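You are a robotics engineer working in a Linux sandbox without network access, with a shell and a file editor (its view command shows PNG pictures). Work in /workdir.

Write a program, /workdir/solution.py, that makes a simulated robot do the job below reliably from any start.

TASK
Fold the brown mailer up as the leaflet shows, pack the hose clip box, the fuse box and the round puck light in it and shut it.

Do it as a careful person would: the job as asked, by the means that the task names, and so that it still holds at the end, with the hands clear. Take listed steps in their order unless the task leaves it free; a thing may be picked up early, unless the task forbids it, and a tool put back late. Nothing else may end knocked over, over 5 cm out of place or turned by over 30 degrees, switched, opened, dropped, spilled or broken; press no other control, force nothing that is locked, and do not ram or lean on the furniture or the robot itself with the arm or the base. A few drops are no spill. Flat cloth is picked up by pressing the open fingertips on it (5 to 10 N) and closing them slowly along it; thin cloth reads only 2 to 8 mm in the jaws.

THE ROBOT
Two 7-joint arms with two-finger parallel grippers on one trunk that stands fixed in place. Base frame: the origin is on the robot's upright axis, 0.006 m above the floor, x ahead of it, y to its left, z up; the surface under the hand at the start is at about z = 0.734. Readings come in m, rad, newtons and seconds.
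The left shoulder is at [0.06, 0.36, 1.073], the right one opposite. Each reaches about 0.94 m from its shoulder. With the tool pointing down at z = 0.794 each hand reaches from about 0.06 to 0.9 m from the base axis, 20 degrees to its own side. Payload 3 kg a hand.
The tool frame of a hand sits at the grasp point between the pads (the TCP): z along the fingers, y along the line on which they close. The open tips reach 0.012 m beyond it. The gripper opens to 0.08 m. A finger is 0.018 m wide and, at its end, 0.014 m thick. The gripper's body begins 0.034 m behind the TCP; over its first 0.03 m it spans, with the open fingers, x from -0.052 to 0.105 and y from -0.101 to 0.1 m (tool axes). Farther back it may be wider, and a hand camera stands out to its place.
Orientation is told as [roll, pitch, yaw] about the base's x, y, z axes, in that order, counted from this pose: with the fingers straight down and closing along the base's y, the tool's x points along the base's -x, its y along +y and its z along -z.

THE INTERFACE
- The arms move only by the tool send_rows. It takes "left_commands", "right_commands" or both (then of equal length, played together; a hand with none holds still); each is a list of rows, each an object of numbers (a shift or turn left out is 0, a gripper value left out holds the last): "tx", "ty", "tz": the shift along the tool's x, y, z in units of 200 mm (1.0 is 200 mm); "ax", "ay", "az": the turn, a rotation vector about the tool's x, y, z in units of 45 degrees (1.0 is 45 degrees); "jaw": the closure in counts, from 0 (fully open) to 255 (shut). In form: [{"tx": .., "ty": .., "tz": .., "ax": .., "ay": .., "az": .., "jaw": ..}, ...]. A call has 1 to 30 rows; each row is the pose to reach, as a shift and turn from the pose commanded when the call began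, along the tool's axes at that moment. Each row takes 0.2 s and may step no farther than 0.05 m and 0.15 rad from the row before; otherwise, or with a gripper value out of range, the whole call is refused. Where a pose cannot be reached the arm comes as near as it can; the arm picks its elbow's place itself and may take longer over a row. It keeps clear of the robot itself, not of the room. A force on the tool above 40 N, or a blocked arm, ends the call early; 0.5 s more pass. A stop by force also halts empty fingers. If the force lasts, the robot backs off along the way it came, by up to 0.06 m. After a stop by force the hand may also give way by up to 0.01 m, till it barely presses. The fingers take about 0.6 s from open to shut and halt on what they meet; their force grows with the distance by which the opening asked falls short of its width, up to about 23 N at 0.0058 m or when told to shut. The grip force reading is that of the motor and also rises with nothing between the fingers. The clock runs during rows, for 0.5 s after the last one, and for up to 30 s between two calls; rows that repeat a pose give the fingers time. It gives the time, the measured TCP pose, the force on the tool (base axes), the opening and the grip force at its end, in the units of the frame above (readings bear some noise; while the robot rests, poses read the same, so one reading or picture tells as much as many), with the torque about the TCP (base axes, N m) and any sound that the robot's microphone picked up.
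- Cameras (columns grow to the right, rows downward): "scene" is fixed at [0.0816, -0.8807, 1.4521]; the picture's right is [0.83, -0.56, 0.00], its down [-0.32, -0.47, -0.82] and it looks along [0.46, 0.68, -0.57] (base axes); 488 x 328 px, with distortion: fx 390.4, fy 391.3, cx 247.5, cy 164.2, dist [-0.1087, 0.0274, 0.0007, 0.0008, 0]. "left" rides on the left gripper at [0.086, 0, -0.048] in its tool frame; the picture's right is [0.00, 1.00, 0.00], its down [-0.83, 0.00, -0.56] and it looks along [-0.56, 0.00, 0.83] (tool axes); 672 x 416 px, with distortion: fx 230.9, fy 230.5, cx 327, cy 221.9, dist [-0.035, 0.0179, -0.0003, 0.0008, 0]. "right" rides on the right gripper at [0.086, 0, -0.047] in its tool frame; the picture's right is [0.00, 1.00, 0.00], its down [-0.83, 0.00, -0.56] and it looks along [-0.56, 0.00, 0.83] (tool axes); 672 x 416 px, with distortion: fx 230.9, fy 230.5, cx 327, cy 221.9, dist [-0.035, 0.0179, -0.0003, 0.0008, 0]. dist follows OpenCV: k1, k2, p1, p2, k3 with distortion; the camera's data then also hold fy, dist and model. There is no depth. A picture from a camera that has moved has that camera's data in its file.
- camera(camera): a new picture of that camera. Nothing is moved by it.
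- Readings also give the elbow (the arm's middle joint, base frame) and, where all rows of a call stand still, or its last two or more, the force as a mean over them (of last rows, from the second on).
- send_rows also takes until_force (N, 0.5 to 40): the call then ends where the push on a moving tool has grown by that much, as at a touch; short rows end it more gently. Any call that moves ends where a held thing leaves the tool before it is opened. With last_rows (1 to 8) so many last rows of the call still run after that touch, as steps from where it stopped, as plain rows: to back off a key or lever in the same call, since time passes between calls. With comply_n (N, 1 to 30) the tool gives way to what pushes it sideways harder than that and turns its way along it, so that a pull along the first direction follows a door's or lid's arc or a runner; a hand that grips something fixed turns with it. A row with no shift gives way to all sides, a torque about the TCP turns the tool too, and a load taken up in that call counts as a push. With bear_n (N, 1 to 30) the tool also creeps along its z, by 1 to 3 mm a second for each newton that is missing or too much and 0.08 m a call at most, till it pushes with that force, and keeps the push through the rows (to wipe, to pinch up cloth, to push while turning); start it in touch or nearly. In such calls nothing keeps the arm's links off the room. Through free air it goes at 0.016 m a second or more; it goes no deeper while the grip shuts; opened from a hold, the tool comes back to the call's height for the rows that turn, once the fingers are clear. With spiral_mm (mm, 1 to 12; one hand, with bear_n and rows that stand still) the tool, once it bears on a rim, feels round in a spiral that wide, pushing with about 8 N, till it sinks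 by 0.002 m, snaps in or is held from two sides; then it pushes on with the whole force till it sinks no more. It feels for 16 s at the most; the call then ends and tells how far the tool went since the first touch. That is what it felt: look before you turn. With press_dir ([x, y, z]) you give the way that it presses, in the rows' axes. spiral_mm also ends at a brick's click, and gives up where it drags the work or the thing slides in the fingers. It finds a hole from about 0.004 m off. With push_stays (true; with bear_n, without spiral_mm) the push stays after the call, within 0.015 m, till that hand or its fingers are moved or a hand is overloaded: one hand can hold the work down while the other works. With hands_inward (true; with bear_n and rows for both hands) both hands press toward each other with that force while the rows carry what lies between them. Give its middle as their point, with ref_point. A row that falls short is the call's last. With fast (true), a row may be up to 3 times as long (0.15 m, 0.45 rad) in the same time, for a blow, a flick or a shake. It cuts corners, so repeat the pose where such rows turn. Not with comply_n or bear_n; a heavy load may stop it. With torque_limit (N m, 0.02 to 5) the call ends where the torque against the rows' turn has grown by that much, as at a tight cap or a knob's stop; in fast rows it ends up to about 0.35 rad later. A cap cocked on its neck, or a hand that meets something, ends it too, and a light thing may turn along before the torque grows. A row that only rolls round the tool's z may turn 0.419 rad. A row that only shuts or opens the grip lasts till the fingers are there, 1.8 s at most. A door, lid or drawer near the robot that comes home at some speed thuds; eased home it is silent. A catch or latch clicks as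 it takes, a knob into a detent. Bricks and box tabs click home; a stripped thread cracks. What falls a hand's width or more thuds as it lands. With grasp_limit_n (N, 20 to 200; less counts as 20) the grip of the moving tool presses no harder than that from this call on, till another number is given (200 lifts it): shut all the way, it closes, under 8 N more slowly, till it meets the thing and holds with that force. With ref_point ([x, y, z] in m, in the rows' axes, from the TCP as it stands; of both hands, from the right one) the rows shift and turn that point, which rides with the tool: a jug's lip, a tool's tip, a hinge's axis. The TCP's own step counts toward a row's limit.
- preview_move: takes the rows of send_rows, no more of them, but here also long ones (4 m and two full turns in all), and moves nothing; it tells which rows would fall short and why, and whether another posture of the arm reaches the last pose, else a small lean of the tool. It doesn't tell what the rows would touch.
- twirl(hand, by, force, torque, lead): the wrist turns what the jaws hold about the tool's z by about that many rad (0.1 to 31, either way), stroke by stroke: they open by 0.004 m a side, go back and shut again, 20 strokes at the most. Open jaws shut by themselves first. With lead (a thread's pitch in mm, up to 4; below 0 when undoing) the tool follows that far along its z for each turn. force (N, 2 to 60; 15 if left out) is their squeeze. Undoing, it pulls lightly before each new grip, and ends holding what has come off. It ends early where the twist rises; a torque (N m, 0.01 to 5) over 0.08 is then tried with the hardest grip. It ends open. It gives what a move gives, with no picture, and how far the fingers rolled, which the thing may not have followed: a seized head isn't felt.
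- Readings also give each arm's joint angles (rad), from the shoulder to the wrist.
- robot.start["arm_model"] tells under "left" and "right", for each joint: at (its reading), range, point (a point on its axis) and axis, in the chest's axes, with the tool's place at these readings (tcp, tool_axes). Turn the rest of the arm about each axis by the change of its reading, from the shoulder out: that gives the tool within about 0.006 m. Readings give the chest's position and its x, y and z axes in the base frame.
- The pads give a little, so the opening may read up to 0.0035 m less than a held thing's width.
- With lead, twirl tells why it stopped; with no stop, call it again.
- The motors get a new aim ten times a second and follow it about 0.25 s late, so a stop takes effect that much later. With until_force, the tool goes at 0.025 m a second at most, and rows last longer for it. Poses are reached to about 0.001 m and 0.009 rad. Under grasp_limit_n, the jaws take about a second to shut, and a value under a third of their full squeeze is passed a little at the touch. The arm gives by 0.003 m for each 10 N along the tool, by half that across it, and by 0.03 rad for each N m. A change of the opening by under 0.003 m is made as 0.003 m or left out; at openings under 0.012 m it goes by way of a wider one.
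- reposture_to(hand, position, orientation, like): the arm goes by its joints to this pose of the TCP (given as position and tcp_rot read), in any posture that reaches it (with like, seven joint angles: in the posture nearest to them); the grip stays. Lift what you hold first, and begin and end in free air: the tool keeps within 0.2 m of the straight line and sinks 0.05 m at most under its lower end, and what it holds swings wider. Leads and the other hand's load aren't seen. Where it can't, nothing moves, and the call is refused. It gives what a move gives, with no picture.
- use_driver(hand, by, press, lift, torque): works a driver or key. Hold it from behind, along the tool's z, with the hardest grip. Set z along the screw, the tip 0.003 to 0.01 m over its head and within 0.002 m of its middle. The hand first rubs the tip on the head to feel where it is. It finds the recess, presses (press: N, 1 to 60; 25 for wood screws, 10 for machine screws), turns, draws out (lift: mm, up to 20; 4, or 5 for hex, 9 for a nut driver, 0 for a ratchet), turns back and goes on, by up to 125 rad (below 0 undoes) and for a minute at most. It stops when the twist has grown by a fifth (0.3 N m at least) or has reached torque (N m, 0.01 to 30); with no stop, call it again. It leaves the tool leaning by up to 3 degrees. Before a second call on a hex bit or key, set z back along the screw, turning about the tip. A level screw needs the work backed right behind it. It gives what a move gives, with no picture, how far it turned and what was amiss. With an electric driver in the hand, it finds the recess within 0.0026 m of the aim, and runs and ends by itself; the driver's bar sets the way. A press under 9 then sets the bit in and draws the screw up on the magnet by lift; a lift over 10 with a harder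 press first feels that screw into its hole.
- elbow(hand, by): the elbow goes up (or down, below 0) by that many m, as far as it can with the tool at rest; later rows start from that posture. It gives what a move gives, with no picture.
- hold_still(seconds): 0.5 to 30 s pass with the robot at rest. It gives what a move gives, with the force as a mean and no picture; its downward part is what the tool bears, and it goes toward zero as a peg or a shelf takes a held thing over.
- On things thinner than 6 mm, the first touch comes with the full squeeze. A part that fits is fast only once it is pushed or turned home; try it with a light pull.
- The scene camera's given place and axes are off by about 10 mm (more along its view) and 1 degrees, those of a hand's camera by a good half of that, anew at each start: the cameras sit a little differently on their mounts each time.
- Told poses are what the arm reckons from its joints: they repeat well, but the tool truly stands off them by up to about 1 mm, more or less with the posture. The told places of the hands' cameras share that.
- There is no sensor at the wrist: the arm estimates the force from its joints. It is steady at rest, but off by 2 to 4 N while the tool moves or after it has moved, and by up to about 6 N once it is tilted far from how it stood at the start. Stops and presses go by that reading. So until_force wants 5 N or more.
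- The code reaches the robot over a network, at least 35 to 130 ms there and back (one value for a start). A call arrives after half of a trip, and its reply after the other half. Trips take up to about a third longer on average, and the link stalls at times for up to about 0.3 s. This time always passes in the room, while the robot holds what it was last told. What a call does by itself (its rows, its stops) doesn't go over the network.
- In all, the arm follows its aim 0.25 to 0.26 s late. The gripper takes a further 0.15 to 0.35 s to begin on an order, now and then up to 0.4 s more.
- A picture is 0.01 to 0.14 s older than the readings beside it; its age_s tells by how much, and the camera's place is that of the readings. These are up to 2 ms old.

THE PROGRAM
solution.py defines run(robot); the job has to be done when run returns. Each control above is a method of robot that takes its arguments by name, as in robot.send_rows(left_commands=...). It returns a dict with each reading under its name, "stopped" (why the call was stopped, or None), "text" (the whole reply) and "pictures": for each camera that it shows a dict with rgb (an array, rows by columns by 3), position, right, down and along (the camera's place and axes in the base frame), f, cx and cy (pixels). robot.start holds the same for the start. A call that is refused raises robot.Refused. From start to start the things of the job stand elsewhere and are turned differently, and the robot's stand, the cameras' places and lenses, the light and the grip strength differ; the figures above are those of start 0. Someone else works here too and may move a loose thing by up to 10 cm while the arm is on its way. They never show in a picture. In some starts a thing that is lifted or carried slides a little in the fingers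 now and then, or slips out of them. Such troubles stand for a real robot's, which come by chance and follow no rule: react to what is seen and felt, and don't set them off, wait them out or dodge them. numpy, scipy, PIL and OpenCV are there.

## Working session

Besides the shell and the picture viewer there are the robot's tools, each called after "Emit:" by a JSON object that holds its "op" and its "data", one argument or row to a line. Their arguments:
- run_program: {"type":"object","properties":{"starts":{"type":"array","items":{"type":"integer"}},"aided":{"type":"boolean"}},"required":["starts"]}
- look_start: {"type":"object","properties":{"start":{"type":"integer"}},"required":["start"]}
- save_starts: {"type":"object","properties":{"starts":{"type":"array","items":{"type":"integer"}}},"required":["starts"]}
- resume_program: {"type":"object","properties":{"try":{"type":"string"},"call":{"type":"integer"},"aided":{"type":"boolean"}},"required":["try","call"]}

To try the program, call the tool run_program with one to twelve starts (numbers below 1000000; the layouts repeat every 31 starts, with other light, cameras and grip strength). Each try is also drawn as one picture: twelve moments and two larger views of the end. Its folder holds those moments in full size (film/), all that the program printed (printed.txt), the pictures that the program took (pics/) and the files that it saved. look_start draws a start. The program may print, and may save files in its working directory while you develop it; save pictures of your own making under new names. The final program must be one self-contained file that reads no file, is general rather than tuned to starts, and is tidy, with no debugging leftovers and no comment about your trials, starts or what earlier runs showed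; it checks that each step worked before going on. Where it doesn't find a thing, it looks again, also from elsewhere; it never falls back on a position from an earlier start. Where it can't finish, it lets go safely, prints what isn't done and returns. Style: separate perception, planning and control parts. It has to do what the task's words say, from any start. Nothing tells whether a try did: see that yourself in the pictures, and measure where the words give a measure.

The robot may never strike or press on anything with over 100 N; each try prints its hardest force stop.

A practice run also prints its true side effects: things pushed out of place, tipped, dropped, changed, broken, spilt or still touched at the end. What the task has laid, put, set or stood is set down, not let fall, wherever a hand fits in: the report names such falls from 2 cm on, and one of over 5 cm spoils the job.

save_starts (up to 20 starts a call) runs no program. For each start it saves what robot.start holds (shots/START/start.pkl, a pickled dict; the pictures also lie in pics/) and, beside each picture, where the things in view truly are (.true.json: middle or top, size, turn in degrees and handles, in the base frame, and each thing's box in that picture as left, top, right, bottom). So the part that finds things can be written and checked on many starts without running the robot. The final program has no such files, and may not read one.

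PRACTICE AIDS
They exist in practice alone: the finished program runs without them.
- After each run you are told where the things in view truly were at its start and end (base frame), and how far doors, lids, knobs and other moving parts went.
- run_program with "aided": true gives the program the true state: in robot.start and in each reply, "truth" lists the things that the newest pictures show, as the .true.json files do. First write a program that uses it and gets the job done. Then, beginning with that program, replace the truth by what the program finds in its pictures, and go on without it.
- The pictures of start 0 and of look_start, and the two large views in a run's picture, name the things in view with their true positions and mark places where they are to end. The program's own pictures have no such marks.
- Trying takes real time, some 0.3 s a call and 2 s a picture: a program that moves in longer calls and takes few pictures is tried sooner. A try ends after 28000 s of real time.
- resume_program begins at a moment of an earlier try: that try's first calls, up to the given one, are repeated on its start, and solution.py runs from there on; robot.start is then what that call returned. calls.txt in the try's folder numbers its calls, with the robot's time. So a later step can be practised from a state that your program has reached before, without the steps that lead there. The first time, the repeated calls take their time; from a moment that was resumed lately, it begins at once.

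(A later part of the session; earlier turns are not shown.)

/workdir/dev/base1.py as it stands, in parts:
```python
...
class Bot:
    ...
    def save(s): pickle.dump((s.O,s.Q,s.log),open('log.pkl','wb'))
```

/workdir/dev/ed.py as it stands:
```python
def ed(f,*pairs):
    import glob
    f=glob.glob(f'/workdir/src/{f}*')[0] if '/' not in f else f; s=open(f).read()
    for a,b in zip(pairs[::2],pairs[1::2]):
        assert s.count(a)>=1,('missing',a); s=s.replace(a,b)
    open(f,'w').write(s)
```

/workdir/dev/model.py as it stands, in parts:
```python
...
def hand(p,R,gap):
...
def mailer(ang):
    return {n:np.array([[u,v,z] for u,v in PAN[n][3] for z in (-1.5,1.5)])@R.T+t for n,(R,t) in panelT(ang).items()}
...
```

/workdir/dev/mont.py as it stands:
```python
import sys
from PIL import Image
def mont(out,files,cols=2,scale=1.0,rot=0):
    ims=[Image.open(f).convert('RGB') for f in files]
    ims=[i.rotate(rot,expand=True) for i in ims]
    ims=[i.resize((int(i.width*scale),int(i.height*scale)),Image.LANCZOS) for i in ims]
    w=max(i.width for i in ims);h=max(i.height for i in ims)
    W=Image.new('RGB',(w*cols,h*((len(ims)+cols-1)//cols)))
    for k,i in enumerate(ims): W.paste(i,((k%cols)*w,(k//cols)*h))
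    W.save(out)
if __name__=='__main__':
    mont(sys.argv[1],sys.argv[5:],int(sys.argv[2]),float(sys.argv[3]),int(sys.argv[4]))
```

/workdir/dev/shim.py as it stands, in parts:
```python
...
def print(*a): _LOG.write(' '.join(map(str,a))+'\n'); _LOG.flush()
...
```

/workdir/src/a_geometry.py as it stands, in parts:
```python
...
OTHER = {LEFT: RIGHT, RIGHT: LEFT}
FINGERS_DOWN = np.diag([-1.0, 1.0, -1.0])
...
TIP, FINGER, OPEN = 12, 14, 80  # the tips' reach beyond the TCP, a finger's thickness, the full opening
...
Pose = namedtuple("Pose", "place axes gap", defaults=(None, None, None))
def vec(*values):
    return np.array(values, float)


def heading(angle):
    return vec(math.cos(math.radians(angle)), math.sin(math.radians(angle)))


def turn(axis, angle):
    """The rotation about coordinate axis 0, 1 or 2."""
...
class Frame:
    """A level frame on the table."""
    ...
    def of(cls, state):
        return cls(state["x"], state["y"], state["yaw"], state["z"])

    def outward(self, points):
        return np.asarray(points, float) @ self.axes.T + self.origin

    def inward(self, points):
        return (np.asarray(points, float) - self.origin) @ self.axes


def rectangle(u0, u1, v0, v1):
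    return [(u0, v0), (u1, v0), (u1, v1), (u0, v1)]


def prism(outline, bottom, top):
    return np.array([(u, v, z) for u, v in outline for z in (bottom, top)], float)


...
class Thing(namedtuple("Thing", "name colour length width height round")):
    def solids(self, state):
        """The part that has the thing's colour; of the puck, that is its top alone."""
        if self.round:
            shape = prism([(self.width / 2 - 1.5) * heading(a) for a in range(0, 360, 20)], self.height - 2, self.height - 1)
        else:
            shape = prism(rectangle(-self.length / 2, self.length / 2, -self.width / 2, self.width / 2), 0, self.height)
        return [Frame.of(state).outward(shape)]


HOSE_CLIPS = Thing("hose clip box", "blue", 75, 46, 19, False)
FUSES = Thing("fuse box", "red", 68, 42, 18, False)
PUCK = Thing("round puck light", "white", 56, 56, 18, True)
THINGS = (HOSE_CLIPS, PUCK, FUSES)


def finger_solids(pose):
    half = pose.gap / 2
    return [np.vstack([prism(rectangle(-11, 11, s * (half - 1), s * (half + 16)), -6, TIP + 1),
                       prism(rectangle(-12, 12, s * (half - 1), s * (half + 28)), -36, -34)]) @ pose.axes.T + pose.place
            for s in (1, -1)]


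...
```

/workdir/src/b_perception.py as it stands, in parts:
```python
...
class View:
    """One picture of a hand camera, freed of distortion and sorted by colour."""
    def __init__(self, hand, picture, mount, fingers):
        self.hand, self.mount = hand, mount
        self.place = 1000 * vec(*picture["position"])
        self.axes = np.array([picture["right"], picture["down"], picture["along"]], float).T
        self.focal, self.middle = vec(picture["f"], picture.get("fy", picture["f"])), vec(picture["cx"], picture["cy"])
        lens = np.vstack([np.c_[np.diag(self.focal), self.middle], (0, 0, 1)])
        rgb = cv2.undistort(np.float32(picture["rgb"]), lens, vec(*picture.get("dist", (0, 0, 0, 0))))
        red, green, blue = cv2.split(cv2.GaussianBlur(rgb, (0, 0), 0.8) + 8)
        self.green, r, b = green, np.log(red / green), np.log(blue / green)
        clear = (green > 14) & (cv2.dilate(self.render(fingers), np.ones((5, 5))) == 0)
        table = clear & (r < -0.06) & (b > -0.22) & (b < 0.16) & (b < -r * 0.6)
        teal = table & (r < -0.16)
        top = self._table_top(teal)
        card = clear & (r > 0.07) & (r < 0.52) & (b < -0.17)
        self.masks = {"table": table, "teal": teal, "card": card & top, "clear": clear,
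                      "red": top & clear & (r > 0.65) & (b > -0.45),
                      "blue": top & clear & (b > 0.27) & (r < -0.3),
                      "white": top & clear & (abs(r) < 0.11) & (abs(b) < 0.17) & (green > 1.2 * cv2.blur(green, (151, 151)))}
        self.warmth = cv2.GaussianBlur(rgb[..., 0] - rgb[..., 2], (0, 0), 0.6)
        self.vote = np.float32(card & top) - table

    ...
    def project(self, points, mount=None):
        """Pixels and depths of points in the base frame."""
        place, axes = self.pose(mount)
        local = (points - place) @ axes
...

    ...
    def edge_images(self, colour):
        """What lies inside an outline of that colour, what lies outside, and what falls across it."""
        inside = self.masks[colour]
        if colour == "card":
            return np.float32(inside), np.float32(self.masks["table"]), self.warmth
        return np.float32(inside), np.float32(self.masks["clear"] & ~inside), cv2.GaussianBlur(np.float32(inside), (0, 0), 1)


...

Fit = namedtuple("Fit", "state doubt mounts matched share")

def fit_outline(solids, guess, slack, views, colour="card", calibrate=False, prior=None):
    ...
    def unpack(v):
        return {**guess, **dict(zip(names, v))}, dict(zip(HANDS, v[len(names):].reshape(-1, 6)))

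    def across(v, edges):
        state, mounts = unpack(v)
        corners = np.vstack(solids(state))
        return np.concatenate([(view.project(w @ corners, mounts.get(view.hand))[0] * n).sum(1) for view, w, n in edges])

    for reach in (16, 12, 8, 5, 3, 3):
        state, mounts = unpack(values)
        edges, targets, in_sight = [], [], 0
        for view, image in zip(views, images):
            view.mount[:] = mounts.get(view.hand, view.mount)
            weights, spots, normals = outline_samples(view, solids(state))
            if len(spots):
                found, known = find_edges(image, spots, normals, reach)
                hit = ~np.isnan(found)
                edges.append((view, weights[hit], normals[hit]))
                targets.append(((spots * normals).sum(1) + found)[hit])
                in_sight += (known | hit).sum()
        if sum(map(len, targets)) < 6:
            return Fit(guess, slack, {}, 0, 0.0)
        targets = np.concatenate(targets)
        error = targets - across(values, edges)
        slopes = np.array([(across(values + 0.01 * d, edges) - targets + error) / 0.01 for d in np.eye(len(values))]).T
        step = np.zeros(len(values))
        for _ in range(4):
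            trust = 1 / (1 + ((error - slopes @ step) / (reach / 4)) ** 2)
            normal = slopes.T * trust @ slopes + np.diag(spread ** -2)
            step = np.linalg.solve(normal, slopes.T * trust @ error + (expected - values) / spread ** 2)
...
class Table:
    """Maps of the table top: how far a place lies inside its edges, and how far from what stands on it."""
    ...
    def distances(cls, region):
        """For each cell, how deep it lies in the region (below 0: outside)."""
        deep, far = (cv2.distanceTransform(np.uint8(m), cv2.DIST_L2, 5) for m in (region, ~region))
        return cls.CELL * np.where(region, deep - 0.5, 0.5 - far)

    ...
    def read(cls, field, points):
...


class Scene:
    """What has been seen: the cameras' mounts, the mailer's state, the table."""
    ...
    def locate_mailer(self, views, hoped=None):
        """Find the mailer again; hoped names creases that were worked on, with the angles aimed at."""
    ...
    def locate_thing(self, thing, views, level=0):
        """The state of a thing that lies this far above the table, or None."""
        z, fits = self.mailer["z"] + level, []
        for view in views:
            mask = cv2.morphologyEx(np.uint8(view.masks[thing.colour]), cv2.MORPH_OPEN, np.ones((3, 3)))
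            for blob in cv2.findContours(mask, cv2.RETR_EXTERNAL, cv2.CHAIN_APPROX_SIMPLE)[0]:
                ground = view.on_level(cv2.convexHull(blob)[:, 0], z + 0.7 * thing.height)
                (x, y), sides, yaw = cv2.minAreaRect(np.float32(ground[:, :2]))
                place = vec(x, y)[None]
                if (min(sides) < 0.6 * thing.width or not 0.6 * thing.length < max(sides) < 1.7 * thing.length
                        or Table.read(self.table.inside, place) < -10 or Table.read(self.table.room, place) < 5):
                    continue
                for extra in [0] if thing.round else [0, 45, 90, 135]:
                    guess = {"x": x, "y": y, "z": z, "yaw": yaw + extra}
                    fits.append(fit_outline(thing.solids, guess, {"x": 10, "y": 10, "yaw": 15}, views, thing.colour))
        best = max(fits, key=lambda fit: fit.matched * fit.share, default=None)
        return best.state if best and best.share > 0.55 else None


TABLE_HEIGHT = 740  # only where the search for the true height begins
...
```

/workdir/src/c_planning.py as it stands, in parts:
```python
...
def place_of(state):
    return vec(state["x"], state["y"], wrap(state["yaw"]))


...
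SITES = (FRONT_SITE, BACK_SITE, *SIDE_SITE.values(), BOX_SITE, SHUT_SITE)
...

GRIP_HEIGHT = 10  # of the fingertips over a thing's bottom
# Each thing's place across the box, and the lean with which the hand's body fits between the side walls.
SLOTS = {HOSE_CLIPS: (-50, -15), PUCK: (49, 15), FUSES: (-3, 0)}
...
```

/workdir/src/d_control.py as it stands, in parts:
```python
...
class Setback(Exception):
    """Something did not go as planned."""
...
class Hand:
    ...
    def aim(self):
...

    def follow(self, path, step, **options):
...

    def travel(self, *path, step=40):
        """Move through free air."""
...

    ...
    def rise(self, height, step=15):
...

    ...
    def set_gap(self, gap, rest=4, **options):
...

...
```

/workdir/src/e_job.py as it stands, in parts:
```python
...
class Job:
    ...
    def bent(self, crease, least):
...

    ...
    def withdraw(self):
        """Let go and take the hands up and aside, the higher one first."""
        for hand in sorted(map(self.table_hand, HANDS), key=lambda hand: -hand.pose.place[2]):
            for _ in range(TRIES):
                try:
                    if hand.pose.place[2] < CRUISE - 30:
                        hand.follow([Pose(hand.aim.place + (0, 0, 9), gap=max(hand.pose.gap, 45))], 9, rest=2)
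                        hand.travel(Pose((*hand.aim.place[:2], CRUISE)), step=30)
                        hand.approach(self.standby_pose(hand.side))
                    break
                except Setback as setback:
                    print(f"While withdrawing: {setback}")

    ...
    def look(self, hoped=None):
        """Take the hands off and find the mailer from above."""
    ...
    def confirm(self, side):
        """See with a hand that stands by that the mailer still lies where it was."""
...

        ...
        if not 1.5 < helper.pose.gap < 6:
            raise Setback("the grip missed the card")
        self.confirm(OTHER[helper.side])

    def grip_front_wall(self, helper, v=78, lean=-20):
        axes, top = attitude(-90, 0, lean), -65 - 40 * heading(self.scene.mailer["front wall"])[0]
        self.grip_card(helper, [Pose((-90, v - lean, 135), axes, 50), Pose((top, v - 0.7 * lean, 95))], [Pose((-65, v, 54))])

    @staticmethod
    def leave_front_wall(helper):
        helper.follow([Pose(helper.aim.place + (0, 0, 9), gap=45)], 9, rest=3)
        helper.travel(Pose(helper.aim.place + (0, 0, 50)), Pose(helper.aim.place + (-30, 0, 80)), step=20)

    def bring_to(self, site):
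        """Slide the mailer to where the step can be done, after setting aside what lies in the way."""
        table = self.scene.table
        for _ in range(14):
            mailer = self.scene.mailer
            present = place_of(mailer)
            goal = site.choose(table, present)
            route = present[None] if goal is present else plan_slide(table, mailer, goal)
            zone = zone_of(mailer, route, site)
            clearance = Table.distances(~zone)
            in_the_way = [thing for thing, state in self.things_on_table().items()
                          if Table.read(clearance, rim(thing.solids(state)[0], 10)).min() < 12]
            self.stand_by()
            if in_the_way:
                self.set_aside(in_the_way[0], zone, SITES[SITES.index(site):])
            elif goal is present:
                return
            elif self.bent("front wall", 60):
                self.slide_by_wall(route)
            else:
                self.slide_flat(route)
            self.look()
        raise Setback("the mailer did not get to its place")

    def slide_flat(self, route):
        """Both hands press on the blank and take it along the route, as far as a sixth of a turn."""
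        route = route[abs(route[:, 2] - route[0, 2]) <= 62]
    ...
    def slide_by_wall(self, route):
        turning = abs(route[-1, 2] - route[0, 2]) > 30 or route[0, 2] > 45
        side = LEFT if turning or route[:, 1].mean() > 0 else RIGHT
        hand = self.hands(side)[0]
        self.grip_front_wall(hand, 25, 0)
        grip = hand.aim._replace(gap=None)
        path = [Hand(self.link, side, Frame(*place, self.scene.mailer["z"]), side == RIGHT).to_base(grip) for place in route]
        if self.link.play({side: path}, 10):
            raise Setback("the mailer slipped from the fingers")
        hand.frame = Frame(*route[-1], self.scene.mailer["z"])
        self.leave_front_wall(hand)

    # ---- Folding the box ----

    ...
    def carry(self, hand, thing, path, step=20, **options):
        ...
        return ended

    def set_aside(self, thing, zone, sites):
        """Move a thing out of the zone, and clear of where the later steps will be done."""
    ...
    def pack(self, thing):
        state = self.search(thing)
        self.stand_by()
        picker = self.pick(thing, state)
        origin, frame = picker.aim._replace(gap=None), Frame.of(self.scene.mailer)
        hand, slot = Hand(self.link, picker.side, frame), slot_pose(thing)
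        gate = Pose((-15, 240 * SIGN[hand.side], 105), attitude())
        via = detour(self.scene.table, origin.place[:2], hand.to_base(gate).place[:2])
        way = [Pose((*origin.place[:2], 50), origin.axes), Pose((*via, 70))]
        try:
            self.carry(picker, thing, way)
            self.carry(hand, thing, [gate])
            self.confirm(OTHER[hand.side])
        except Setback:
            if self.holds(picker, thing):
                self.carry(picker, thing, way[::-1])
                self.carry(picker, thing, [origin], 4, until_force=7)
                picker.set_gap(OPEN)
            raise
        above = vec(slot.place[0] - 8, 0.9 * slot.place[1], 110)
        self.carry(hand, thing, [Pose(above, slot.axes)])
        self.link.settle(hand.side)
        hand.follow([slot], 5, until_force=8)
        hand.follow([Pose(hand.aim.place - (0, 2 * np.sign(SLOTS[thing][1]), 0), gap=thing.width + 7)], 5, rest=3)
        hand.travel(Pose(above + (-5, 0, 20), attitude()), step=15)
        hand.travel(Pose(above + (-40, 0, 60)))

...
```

```bash
cd /workdir && cat dev/shim.py mk.py e.sh last.sh; ls runs/051_start8 runs/051_start8/pics | head -40; tail -5 runs/051_start8/calls.txt
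```

```text
# ---------------- development shim ----------------
import pickle, sys, base64, zlib, traceback, builtins
_LOG=open('out.txt','w')
def print(*a): _LOG.write(' '.join(map(str,a))+'\n'); _LOG.flush()
np.set_printoptions(precision=1,suppress=True,linewidth=200)
_SH={'front wall':'F','back wall':'B','lid':'lid','tuck flap':'tuck','tuck':'tuck'}
for _s in HANDS:
    for _a,_b in {'front ear':'fe','back ear':'be','outer wall':'o','wall top':'t','inner wall':'i','lid wing':'w','wing':'w'}.items(): _SH[_s+' '+_a]=_s[0].upper()+_b
class Spy:
    def __init__(s,robot,n):
        s.r=robot; s.start=robot.start; s.Refused=robot.Refused; s.n=n; s.truth={}; s.log=[]; s.job=None; s.ang={}; s.note(robot.start); s.pics={}; s.last=robot.start
    def note(s,r): s.truth={t['name']:t for t in r.get('truth',[])}
    def angles(s): return {_SH[n[13:]]:t['now'] for n,t in s.truth.items() if 'now' in t}
    def merr(s):
        m=s.truth.get('brown mailer'); st=s.job.scene.mailer
        if not(m and st): return ''
        p=Frame.of(st).inward(1000*vec(*m['centre'])); return f'|M {p[0]:.0f} {p[1]:.0f} {p[2]-1.5:.0f} y{wrap(m["yaw"]+90-st["yaw"]):.0f}'+(f' t{m["tilt"]}' if m['tilt'] else '')+'|'
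    def camera(s,camera):
        r=s.r.camera(camera=camera); s.n+=1; s.note(r); p=r['pictures'][camera]
        if p: s.pics[s.n]=(camera,{k:v for k,v in p.items() if k!='rgb'},tuple(s.job.link.pose(camera)) if camera!='scene' else None,s.truth)
        return r
    def __getattr__(s,name):
        def call(**kw):
            r=getattr(s.r,name)(**kw); s.n+=1; s.note(r); s.log.append({'n':s.n,**{k:v for k,v in r.items() if k!='pictures'}})
            f=sys._getframe(1); sub=''
            while f.f_back and not isinstance(f.f_locals.get('self'),Job): sub=f.f_code.co_name; f=f.f_back
            ex=[l.replace("the force on the tool changed by as much as was asked; the commanded pose now lies on the row's line, as far along as the tool got",'TOUCH').replace('; the commanded pose is now the measured one','').replace('out of reach, approached as far as the arm can','SHORT') for l in r['text'].split('\n') if l and not l.startswith(('t:','left_','right_','chest','left joints','right joints','stops so far'))]
            if f.f_code.co_name in('move_pair','stand_by','withdraw') and not ex: return r
            st=s.job.scene.mailer; F=Frame.of(st) if st else Frame(); o=f'[{s.n}] {f.f_code.co_name}+{f.f_lineno-f.f_code.co_firstlineno}.{sub}'
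            for h in HANDS:
                if h+'_commands' in kw or name=='hold_still':
                    o+=' %s(%.0f %.0f %.1f) F(%.0f %.0f %.0f) g%.1f'%(h[0].upper(),*F.inward(1000*vec(*r[h+'_position'])),*(vec(*r.get(h+'_mean force',r[h+'_wrist_force']))@F.axes),r[h+'_finger_gap']*1000)
            a=s.angles(); ch={k:v for k,v in a.items() if abs(v-s.ang.get(k,0))>1.4}; s.ang.update(ch)
            print(o,s.merr(),*[f'{k}={v:.0f}' for k,v in sorted(ch.items())],*ex); return r
        return call
def run(robot):
    spy=Spy(robot,RESUME[0] if RESUME else 0); job=spy.job=Job(spy); steps=job.steps(); marks={}; fits=[]; first=0
    loc=Scene.locate_mailer; fo=fit_outline; lastfit=[None]
    def fit2(*a,**k): lastfit[0]=fo(*a,**k); return lastfit[0]
    globals()['fit_outline']=fit2
    def locate(self,views,hoped=None,**k):
        before=dict(self.mailer); ok=loc(self,views,hoped,**k); m=self.mailer; a={**spy.ang,**spy.angles()}; fits.append((spy.n,len(views),before,hoped,set(self.latched),a))
        f=lastfit[0]
        print(f'  [{spy.n}] SEE{len(views)}','' if ok else 'FAILED',place_of(m),spy.merr(),f'{f.matched}/{f.share:.2f}' if f else '',*[f'{_SH[k]}={m[k]:.0f}'+(f'({a[_SH[k]]:.0f})' if _SH[k] in a else '') for k in PANELS if len(views)>1 and (k in (hoped or {}) or abs(m[k]-a.get(_SH[k],m[k]))>5)]); return ok
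    Scene.locate_mailer=locate
    look=Job.look
    def mark(): marks[spy.n]=dict(step=cur[0],mailer=dict(job.scene.mailer),mounts=job.scene.mounts,latched=set(job.scene.latched),inside=np.int16(job.scene.table.inside),room=np.int16(np.clip(job.scene.table.room,-200,300)))
    cur=[0]
    try:
        if RESUME:
            S=pickle.loads(zlib.decompress(base64.b64decode(RESUME[1]))); first=S['step']; sc=job.scene; sc.mailer,sc.mounts,sc.latched=S['mailer'],S['mounts'],S['latched']
            sc.table=Table.__new__(Table); sc.table.inside,sc.table.room=np.float32(S['inside']),np.float32(S['room']); job.look()
        else:
            job.survey(); print('SURVEY',place_of(job.scene.mailer),round(job.scene.mailer['z'],1),spy.merr(),*job.scene.mounts.values(),'sites',*[s.choose(job.scene.table) for s in SITES])
        for i,step in list(enumerate(steps))[first:LAST+1]:
            cur[0]=i; mark(); print(f'== {i} {step.name} @{spy.n}'); job.perform(step)
        print('FINISHED')
    except Setback as e: print('STOPPED',e)
    except Exception: print(traceback.format_exc())
    finally: pickle.dump(dict(log=spy.log,marks=marks,pics=spy.pics,fits=fits),open('log.pkl','wb'))
#!/usr/bin/env python3
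"""mk.py final | mk.py [last=N] [tries=N] [from=RUNDIRPREFIX:STEP]"""
import sys,glob,pickle,zlib,base64
src=''.join(open(f).read() for f in sorted(glob.glob('/workdir/src/*.py')))
if sys.argv[1:]!=['final']:
    o=dict(a.split('=') for a in sys.argv[1:]); R=None
    if 'from' in o:
        d,k=o['from'].split(':'); M=pickle.load(open(glob.glob(f'/workdir/runs/{d}')[0]+'/log.pkl','rb'))['marks']
        n=min(n for n in M if M[n]['step']>=int(k)); R=(n,base64.b64encode(zlib.compress(pickle.dumps(M[n]))).decode()); print('resume at call',n)
    src+=open('/workdir/dev/shim.py').read()+f"\nRESUME={R!r}\nLAST={o.get('last',99)}\nTRIES={o.get('tries',4)}\n"
open('/workdir/solution.py','w').write(src)
#!/bin/bash
cd /workdir; (cat dev/ed.py; cat) | python3 -
#!/bin/bash
# print out.txt of the newest run
d=$(ls -d /workdir/runs/* | sort -V | tail -1); echo $d; tail -n ${1:-100} $d/out.txt | cut -c1-${2:-260}; tail -n 8 $d/printed.txt
runs/051_start8:
calls.txt
film
film.png
log.pkl
out.txt
pics
printed.txt
solution.py

runs/051_start8/pics:
000_left.json
000_left.png
000_right.json
000_right.png
000_scene.json
000_scene.png
003_left.json
003_left.png
004_right.json
004_right.png
007_left.json
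007_left.png
008_right.json
008_right.png
023_left.json
023_left.png
024_right.json
024_right.png
026_left.json
026_left.png
027_right.json
027_right.png
030_left.json
030_left.png
031_right.json
031_right.png
050_left.json
050_left.png
051_right.json
381 852.0 s send_rows
382 855.2 s send_rows
383 858.0 s send_rows
384 858.1 s camera
385 858.2 s camera
```

```bash
cd /workdir && grep -E "SEE2|==|While|SURVEY|slide" runs/051_start8/out.txt | cut -c1-200 | head -70
```

```text
SURVEY [459.3  25.4  -3.8] 744.8 |M -0 -1 -0 y-0| [-1.3  8.   3.8  0.2  0.1  0.1] [-1.2 -2.9 16.7 -0.6 -0.8  0.4] sites [480.  20.   0.] [450.  40.   0.] [530.   0.   0.] [540. 140.   0.] [520.  80.  
== 0 raise the front wall @25
[27] slide_flat+11.play L(15 130 334.9) F(0 0 -0) g0.0 R(24 -129 335.0) F(0 0 0) g0.0 |M -0 -1 -0 y-0|
[28] slide_flat+12.play L(15 130 44.1) F(0 0 0) g0.0 R(25 -129 45.3) F(-1 1 -0) g0.0 |M -0 -1 -0 y-0|
[29] slide_flat+13.play L(15 130 18.8) F(0 1 1) g0.0 R(25 -129 18.6) F(-0 1 1) g0.0 |M -0 -1 -0 y-0|
[30] slide_flat+15.play L(15 130 15.0) F(-1 -0 8) g0.0 R(25 -129 15.5) F(-2 -1 9) g0.0 |M -0 -1 -0 y-0|
[31] slide_flat+19.play L(27 127 15.1) F(-3 2 8) g0.0 R(53 -131 15.5) F(-6 1 10) g0.0 |M 19 -5 -0 y4|
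  [40] SEE2  [478.1  19.8  -0.3] |M -0 -1 -0 y0| 264/1.00
  [64] SEE2  [478.7  20.8  -1.3] |M 0 -1 -0 y0| 276/0.93 F=84(84) Lfe=-0(-6) Rfe=-0(-6)
== 1 ease the tuck's crease @64
[71] slide_by_wall+7.play L(-94 42 54.7) F(1 -1 0) g2.8 |M -29 18 -0 y1|
[72] slide_by_wall+10.leave_front_wall L(-94 42 63.3) F(0 -0 -2) g45.4 |M -29 18 -0 y1| F=84
[73] slide_by_wall+10.leave_front_wall L(-124 41 143.4) F(1 -1 -1) g45.4 |M -29 18 -0 y1|
  [79] SEE2  [449.8  40.9  -0.1] |M 0 -1 -0 y0| 264/0.99 Lfe=-0(-6)
  [99] SEE2  [449.8  40.8   0.5] |M -1 -1 -0 y0| 253/0.98 tuck=20(18) Lfe=-0(-6)
== 2 raise the back wall @99
  [126] SEE2  [452.6  41.7  -0.1] |M -1 -1 -0 y0| 285/0.92 B=84(84) lid=2(1) tuck=18(20) Lfe=-0(-6) Lbe=-0(-6) Rbe=-0(-6)
== 3 fold in the left ears @126
  [141] SEE2  [452.6  41.4  -0.2] |M -1 -0 -0 y0| 266/0.96 Lfe=-0(-6)
[147] slide_by_wall+7.play L(12 -16 54.4) F(-1 0 -1) g2.6 |M 76 -42 -0 y0| B=77
[148] slide_by_wall+10.leave_front_wall L(13 -16 63.2) F(-0 -0 -1) g44.9 |M 77 -42 -0 y-1| F=84
[149] slide_by_wall+10.leave_front_wall L(-17 -16 142.8) F(1 1 -0) g44.9 |M 77 -42 -0 y-1|
  [155] SEE2  [530.1  -0.1  -0.7] |M -0 -1 -0 y-0| 231/1.00
  [172] SEE2  [529.8  -0.2  -0.7] |M 0 -1 -0 y-0| 270/0.97
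  [199] SEE2  [529.4  -1.5  -0.8] |M -0 -0 -0 y-0| 247/0.98 B=64(64) Lfe=88(88) Lbe=84(83)
== 4 set the back wall upright @199
  [218] SEE2  [528.8  -3.6  -1.1] |M 0 -0 -0 y0| 294/0.97 B=85(85)
== 5 roll in the left wall @218
  [256] SEE2  [528.3  -4.5  -1.4] |M -0 -1 -0 y0| 267/0.98 Lbe=83(90) Lo=90(90) Lt=85(88) Li=91(91)
== 6 fold in the right ears @256
[262] slide_by_wall+7.play L(-57 169 54.3) F(0 -1 0) g2.8 |M 8 145 -0 y1|
[263] slide_by_wall+10.leave_front_wall L(-57 168 63.8) F(-1 -1 0) g45.1 |M 7 144 -0 y1|
[264] slide_by_wall+10.leave_front_wall L(-87 167 143.5) F(1 -1 -0) g45.1 |M 7 144 -0 y1|
  [270] SEE2  [539.8 139.5  -0.2] |M -1 -1 -0 y0| 236/1.00 Lbe=82(90)
  [297] SEE2  [540.6 146.   -1.2] |M -1 -1 -0 y0| 276/0.99 B=89(88) Lbe=84(90) Rfe=88(88) Rbe=91(87)
== 7 set the back wall upright @297
== 8 roll in the right wall @297
  [336] SEE2  [541.8 146.7  -1.7] |M -1 -1 -0 y-0| 250/1.00 Ro=89(90) Rt=81(88) Ri=91(91)
== 9 pack the hose clip box @336
[342] slide_by_wall+7.play L(-85 -44 54.3) F(1 1 0) g2.5 |M -21 -68 -0 y2|
[343] slide_by_wall+10.leave_front_wall L(-85 -43 63.2) F(-1 -0 -1) g44.8 |M -9 -68 -0 y2|
[344] slide_by_wall+10.leave_front_wall L(-115 -45 142.8) F(1 -1 0) g44.8 |M -9 -68 -0 y2|
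  [350] SEE2  [531.7  79.7   0.1] |M -1 -1 -0 y-0| 261/0.98 Rt=81(88)
[356] slide_by_wall+7.play L(-76 25 54.0) F(-0 0 0) g2.6 |M -12 -1 -0 y-0|
[357] slide_by_wall+10.leave_front_wall L(-76 25 63.2) F(-0 0 -1) g45.4 |M -20 -2 -0 y-1|
[358] slide_by_wall+10.leave_front_wall L(-107 25 142.9) F(1 -0 -2) g45.4 |M -20 -2 -0 y-1|
  [364] SEE2  [512.4  78.9  -1.1] |M -0 -1 -0 y0| 271/0.99 Rt=81(88)
  [385] SEE2  [512.8  79.1  -1.2] |M -1 -1 -0 y0| 264/1.00 Rt=81(88)
```

```bash
cd /workdir && python3 dev/mont.py /tmp/m.png 2 1 0 runs/051_start8/pics/384_left.png runs/051_start8/pics/385_right.png; cat > dev/rp.py <<'E'
"""load a run's pictures as Views"""
import sys,glob,pickle,numpy as np,cv2
from PIL import Image
exec(''.join(open(f).read() for f in sorted(glob.glob('/workdir/src/*.py'))))
np.set_printoptions(precision=1,suppress=True,linewidth=200)
class Run:
    def __init__(s,name):
        s.d=glob.glob(f'/workdir/runs/{name}')[0]; s.L=pickle.load(open(s.d+'/log.pkl','rb')); s.pics=s.L['pics']; s.marks=s.L['marks']
    def scene(s,n):
        k=max([k for k in s.marks if k<=n] or [min(s.marks)]); S=s.marks[k]; sc=Scene(); sc.mailer,sc.mounts,sc.latched=dict(S['mailer']),S['mounts'],set(S['latched'])
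        sc.table=Table.__new__(Table); sc.table.inside,sc.table.room=np.float32(S['inside']),np.float32(S['room']); return sc
    def rgb(s,n): return np.array(Image.open(f'{s.d}/pics/{n:03d}_{s.pics[n][0]}.png').convert('RGB'))
    def view(s,n):
        cam,data,pose,truth=s.pics[n]; return View(cam,{**data,'rgb':s.rgb(n)},s.scene(n).mounts[cam],finger_solids(Pose(*pose)))
    def truth(s,n): return s.pics[n][3]
E
cat > /tmp/t3.py <<'E'
exec(open('/workdir/dev/rp.py').read())
r=Run('051_start8'); sc=r.scene(385); V=[r.view(384),r.view(385)]; sc.locate_mailer(V); sc.locate_mailer(V); print(place_of(sc.mailer))
fo=fit_outline
def fit_outline(*a,**k):
    f=fo(*a,**k); print(place_of(f.state),f.matched,f.share); return f
print(sc.locate_thing(HOSE_CLIPS,V,3)); print(r.truth(385)['hose clip box'])
for i,v in enumerate(V): Image.fromarray(np.uint8(np.dstack([v.masks['red'],v.masks['teal'],v.masks['blue']])*255)).save(f'/tmp/k{i}.png')
E
python3 /tmp/t3.py; python3 dev/mont.py /tmp/m.png 2 1 0 runs/051_start8/pics/384_left.png runs/051_start8/pics/385_right.png /tmp/k0.png /tmp/k1.png
```

```text
[509.1 128.   -1.1]
[ 536.7 -352.8   79.2] 28 0.7567567567567568
[ 536.8 -352.6   80.5] 27 0.7297297297297297
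[ 523.5 -338.9  172.7] 15 0.38461538461538464
[ 536.5 -352.7 -101.8] 27 0.7297297297297297
[ 536.6 -353.    79.1] 28 0.7567567567567568
[ 536.9 -353.    80.5] 27 0.75
[ 551.9 -346.5  164.6] 13 0.35135135135135137
[ 530.2 -347.6 -134.9] 9 0.23684210526315788
{'x': np.float64(536.6542745751741), 'y': np.float64(-352.7834220704895), 'z': np.float64(747.7952055409515), 'yaw': np.float64(79.15651798195563)}
{'name': 'hose clip box', 'centre': [0.51, 0.028, 0.757], 'size': [0.075, 0.046, 0.019], 'yaw': 179.0, 'tilt': 0, 'foot_top_z': [0.747, 0.766]}
```

View /tmp/m.png

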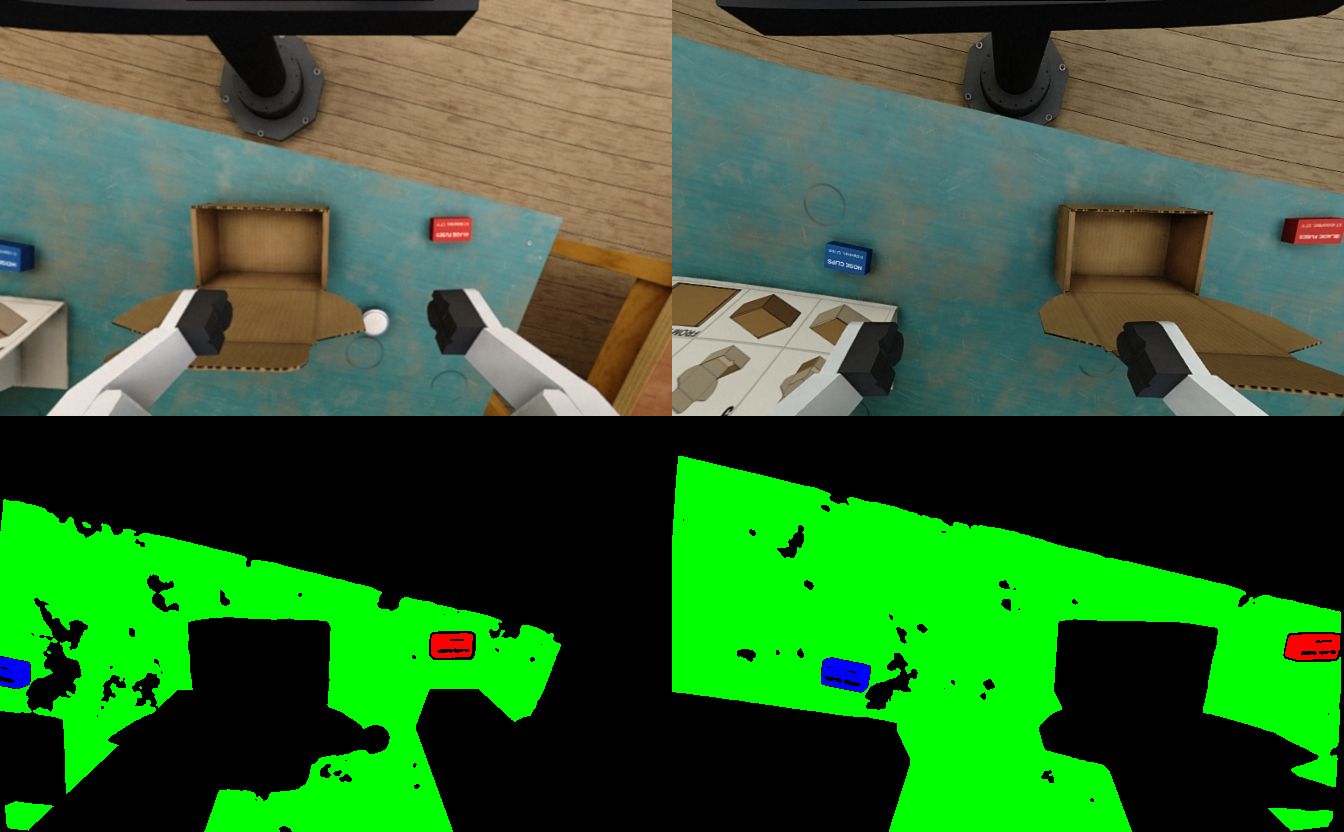

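```bash
cd /workdir && ls runs/051_start8/pics/*.png | xargs -n1 basename | tr '\n' ' '; python3 -c "
import pickle; L=pickle.load(open('runs/051_start8/log.pkl','rb')); print(sorted(L['pics']))"
```

```text
000_left.png 000_right.png 000_scene.png 003_left.png 004_right.png 007_left.png 008_right.png 023_left.png 024_right.png 026_left.png 027_right.png 030_left.png 031_right.png 050_left.png 051_right.png 058_left.png 082_left.png 083_right.png 090_right.png 100_left.png 101_right.png 107_left.png 124_left.png 125_right.png 133_left.png 156_left.png 157_right.png 161_left.png 173_left.png 174_right.png 180_right.png 188_left.png 189_right.png 195_left.png 207_left.png 208_right.png 213_left.png 237_left.png 238_right.png 245_left.png 258_left.png 259_right.png 264_left.png 299_left.png 300_right.png 305_right.png 314_left.png 315_right.png 320_right.png 343_left.png 344_right.png 350_right.png 384_left.png 385_right.png 391_right.png 399_left.png 400_right.png 405_right.png 414_left.png 415_right.png 419_right.png 425_left.png 435_left.png 436_right.png [3, 4, 6, 7, 18, 19, 21, 22, 24, 25, 39, 40, 46, 63, 64, 70, 78, 79, 84, 98, 99, 106, 125, 126, 129, 140, 141, 146, 154, 155, 160, 171, 172, 177, 198, 199, 205, 217, 218, 223, 255, 256, 261, 269, 270, 275, 296, 297, 303, 335, 336, 341, 349, 350, 355, 363, 364, 368, 374, 384, 385]
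```

```bash
cd /workdir && python3 - <<'E'
s=open('dev/rp.py').read()
s=s.replace("""    def rgb(s,n): return np.array(Image.open(f'{s.d}/pics/{n:03d}_{s.pics[n][0]}.png').convert('RGB'))""","""    def file(s,n): return sorted(glob.glob(s.d+'/pics/*.png'),key=lambda f:int(f.split('/')[-1].split('_')[0]))[sorted(s.pics).index(n)-len(s.pics)]
    def rgb(s,n): return np.array(Image.open(s.file(n)).convert('RGB'))
    def show(s,ns,masks=True,out='/tmp/m.png',solids=None):
        rows=[]
        for n in ns:
            v=s.view(n); im=s.rgb(n)
            if solids is not None:
                d=s.pics[n][1]; K=np.array([[d['f'],0,d['cx']],[0,d['fy'],d['cy']],[0,0,1]]); im=cv2.undistort(im,K,np.array(d['dist']))
                for so in solids: cv2.polylines(im,[cv2.convexHull(np.int32(v.project(so)[0]))],True,(255,255,0),1)
            m=v.masks; k=np.uint8(np.clip(np.dstack([m['red']*255+m['card']*140+m['white']*255,m['table']*90+m['teal']*40+m['card']*90+m['white']*255,m['blue']*255+m['white']*255]),0,255))
            rows.append(np.vstack([im,k]) if masks else im)
        while len(rows)%2 and len(rows)>1: rows.append(rows[0]*0)
        Image.fromarray(np.vstack([np.hstack(rows[i:i+2]) for i in range(0,len(rows),2)])).save(out)""")
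open('dev/rp.py','w').write(s)
E
sed -i '$d' /tmp/t3.py; echo "r.show([384,385])" >> /tmp/t3.py; python3 /tmp/t3.py
```

```text
[512.9  79.1  -1.2]
[509.1  29.  122.3] 10 0.20833333333333334
[511.3  36.7 155.6] 13 0.2826086956521739
[ 512.5   29.  -179. ] 26 0.5416666666666666
[ 512.1   28.2 -176.1] 23 0.4791666666666667
[512.5  29.1   0.7] 26 0.5416666666666666
[512.2  28.6   3.2] 26 0.5416666666666666
[499.   44.8  88.2] 18 0.375
[508.5  31.3 163.5] 13 0.2708333333333333
None
{'name': 'hose clip box', 'centre': [0.51, 0.028, 0.757], 'size': [0.075, 0.046, 0.019], 'yaw': 179.0, 'tilt': 0, 'foot_top_z': [0.747, 0.766]}
```

View /tmp/m.png

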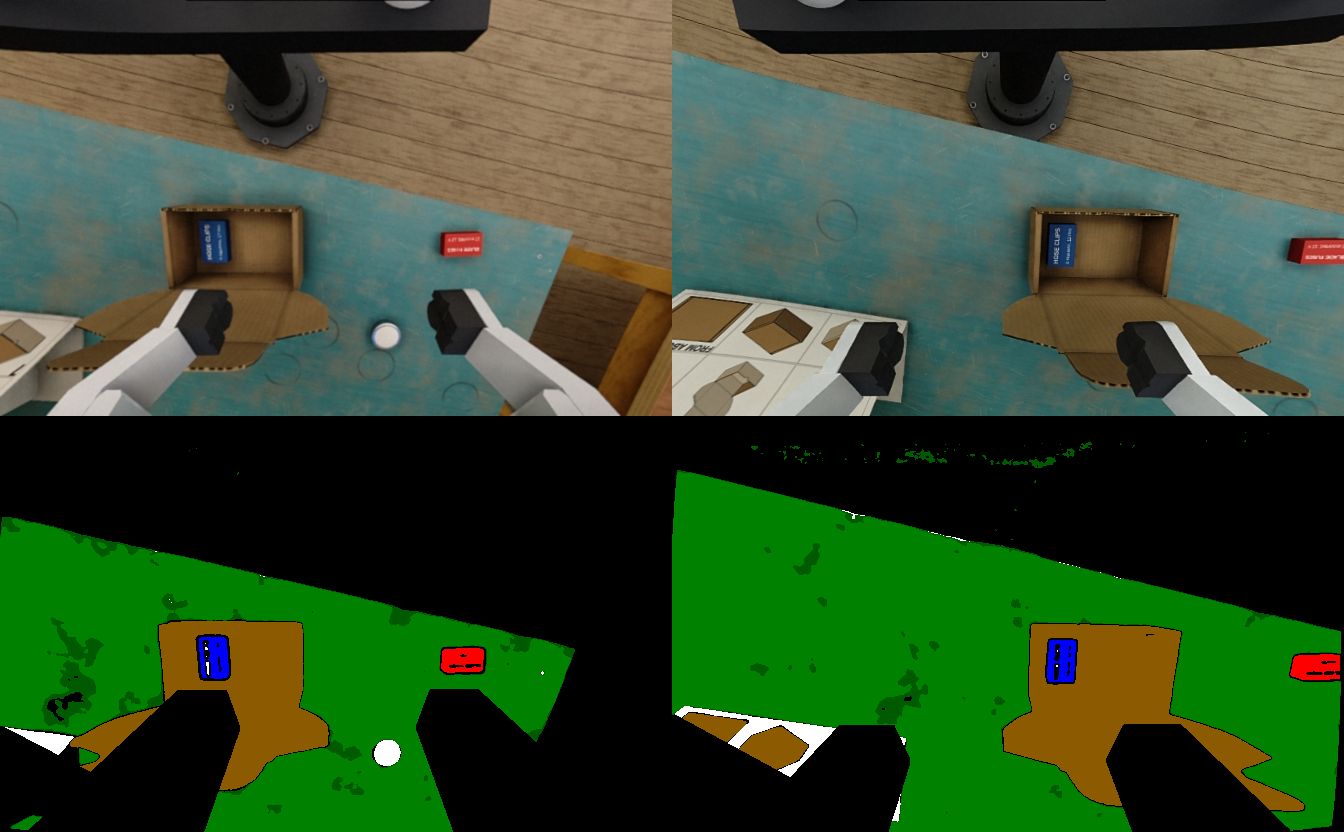

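```bash
cd /workdir && ./e.sh <<'E'
ed('a','''    def solids(self, state):
        """The part that has the thing's colour; of the puck, that is its top alone."""
        if self.round:
            shape = prism([(self.width / 2 - 1.5) * heading(a) for a in range(0, 360, 20)], self.height - 2, self.height - 1)
        else:
            shape = prism(rectangle(-self.length / 2, self.length / 2, -self.width / 2, self.width / 2), 0, self.height)
        return [Frame.of(state).outward(shape)]
''','''    def shape(self):
        """The part that has the thing's colour; of the puck, that is its top alone."""
        if self.round:
            return prism([(self.width / 2 - 1.5) * heading(a) for a in range(0, 360, 20)], self.height - 2, self.height - 1)
        return prism(rectangle(-self.length / 2, self.length / 2, -self.width / 2, self.width / 2), 0, self.height)

    def solids(self, state):
        return [Frame.of(state).outward(self.shape())]
''','''THINGS = (HOSE_CLIPS, PUCK, FUSES)
''','''THINGS = (HOSE_CLIPS, PUCK, FUSES)
GRIP_HEIGHT = 10  # of the fingertips over a held thing's bottom
''')
ed('c','''GRIP_HEIGHT = 10  # of the fingertips over a thing's bottom
''','')
ed('b','''        self.warmth = cv2.GaussianBlur(rgb[..., 0] - rgb[..., 2], (0, 0), 0.6)
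''','''        self.rgb = cv2.GaussianBlur(rgb, (0, 0), 0.6)
''','''        inside = self.masks[colour]
        if colour == "card":
            return np.float32(inside), np.float32(self.masks["table"]), self.warmth
        return np.float32(inside), np.float32(self.masks["clear"] & ~inside), cv2.GaussianBlur(np.float32(inside), (0, 0), 1)
''','''        inside = np.float32(self.masks[colour])
        outside = np.float32(self.masks["table"] if colour == "card" else self.masks["clear"] & ~self.masks[colour])
        if colour == "white":
            return inside, outside, cv2.GaussianBlur(inside, (0, 0), 1)
        return inside, outside, self.rgb @ np.float32({"card": (1, 0, -1), "red": (1, -1, 0), "blue": (0, -1, 1)}[colour])
''','''Fit = namedtuple("Fit", "state doubt mounts matched share")''','''Fit = namedtuple("Fit", "state matched share")  # share: of the outline in sight, the part that lies on an edge''',
'''return Fit(guess, slack, {}, 0, 0.0)''','''return Fit(guess, 0, 0.0)''',
'''    state, mounts = unpack(values)
    return Fit(state, dict(zip(names, np.sqrt(np.diag(np.linalg.inv(normal))))), mounts, matched, matched / in_sight)
''','''    return Fit(unpack(values)[0], matched, matched / in_sight)
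''','''        deep, far = (cv2.distanceTransform(np.uint8(m), cv2.DIST_L2, 5) for m in (region, ~region))''','''        deep, far = (cv2.distanceTransform(np.uint8(m), cv2.DIST_L2, 5).clip(0, 200) for m in (region, ~region))''',
'''        return best.state if best and best.share > 0.55 else None

''','''        return best.state if best and best.share > 0.5 else None


def seat_in_hand(thing, view, pose):
    """How a held thing sits: shifted away from the camera, slid down, and tilted; None if it isn't seen."""
    def solids(seat):
        corners = (thing.shape() - (0, 0, GRIP_HEIGHT)) @ turn(1, seat["tilt"]).T + (seat["shift"], 0, -TIP - seat["drop"])
        return [corners @ (pose.axes @ FINGERS_DOWN).T + pose.place]
    slack = {"shift": 10, "drop": 2, "tilt": 8}
    fits = [fit_outline(solids, {"shift": shift, "drop": 0, "tilt": 0}, slack, [view], thing.colour) for shift in (0, -8, 8)]
    best = max(fits, key=lambda fit: fit.matched)
    return best.state if best.share > 0.4 else None

''')
ed('e','''                        hand.follow([Pose(hand.aim.place + (0, 0, 9), gap=max(hand.pose.gap, 45))], 9, rest=2)
''','''                        if 1.5 < hand.pose.gap < 20:
                            hand.set_gap(45)
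                        hand.rise(12, 6)
''','''            if in_the_way:
                self.set_aside(in_the_way[0], zone, SITES[SITES.index(site):])
            elif goal is present:
                return
            elif self.bent("front wall", 60):
                self.slide_by_wall(route)
            else:
                self.slide_flat(route)
            self.look()
''','''            try:
                if in_the_way:
                    self.set_aside(in_the_way[0], zone, SITES[SITES.index(site):])
                elif goal is present:
                    return
                elif self.bent("front wall", 60):
                    self.slide_by_wall(route)
                else:
                    self.slide_flat(route)
            except Setback as setback:
                print(f"While making room: {setback}")
            self.look()
''','''    @staticmethod
    def leave_front_wall(helper):
        helper.follow([Pose(helper.aim.place + (0, 0, 9), gap=45)], 9, rest=3)
        helper.travel(Pose(helper.aim.place + (0, 0, 50)), Pose(helper.aim.place + (-30, 0, 80)), step=20)

''','','''        hand.frame = Frame(*route[-1], self.scene.mailer["z"])
        self.leave_front_wall(hand)
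''','''        hand.frame = Frame(*route[-1], self.scene.mailer["z"])
        hand.set_gap(45)
        hand.travel(Pose(hand.aim.place + (0, 0, 50)), Pose(hand.aim.place + (-30, 0, 80)), step=20)
''','''            self.confirm(OTHER[hand.side])
        except Setback:''','''            self.confirm(OTHER[hand.side])
            seat = seat_in_hand(thing, self.view(hand.side), self.link.pose(hand.side))
            if seat and (abs(seat["shift"]) > 8 or seat["drop"] > 5 or abs(seat["tilt"]) > 12):
                raise Setback(f"the {thing.name} has slid in the fingers")
        except Setback:''','''            self.carry(hand, thing, [gate])
''','''            self.carry(hand, thing, [gate], rest=1)
''')
E
python3 - <<'E'
s=open('/workdir/dev/shim.py').read()
s=s.replace("    look=Job.look\n","""    sih=seat_in_hand
    def seat2(thing,view,pose):
        r=sih(thing,view,pose); t=spy.truth.get(thing.name); print(f'  [{spy.n}] SEAT',r and vec(*r.values()),t and (1000*vec(*t['centre'])-pose.place)@pose.axes@FINGERS_DOWN+(0,0,22-thing.height/2),t and t['tilt']); return r
    globals()['seat_in_hand']=seat2
    lt=Scene.locate_thing; said=set()
    def lt2(self,thing,views,level=0):
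        r=lt(self,thing,views,level); t=spy.truth.get(thing.name)
        e=r and t and np.linalg.norm(place_of(r)[:2]-1000*vec(*t['centre'])[:2])
        if (t and not r or e and e>4 or level) and (spy.n,thing,level) not in said:
            said.add((spy.n,thing,level)); F=Frame.of(self.mailer); print(f'  [{spy.n}] THING',thing.colour,level,r and F.inward(Frame.of(r).origin),'true',t and F.inward(1000*vec(*t['centre'])),t and t['tilt'])
        return r
    Scene.locate_thing=lt2
""")
open('/workdir/dev/shim.py','w').write(s)
E
python3 /tmp/t3.py | cut -c1-150; ./mk.py tries=2 from=051_start8:9
```

```text
[512.9  79.1  -1.2]
[497.5  13.8  89.5] 18 0.375
[511.2  28.2 179.1] 40 0.8333333333333334
[511.2  28.3 179.2] 39 0.8125
[ 512.6   31.2 -147. ] 13 0.2653061224489796
[511.2  28.2  -0.9] 40 0.8333333333333334
[510.3  31.5  42.3] 11 0.22448979591836735
[497.5  13.9  89.4] 19 0.3958333333333333
[511.3  28.1 179.1] 39 0.8125
{'x': np.float64(511.210463486111), 'y': np.float64(28.185534242963275), 'z': np.float64(747.7952055409515), 'yaw': np.float64(179.09262550866063)}
{'name': 'hose clip box', 'centre': [0.51, 0.028, 0.757], 'size': [0.075, 0.046, 0.019], 'yaw': 179.0, 'tilt': 0, 'foot_top_z': [0.747, 0.766]}
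resume at call 336
```

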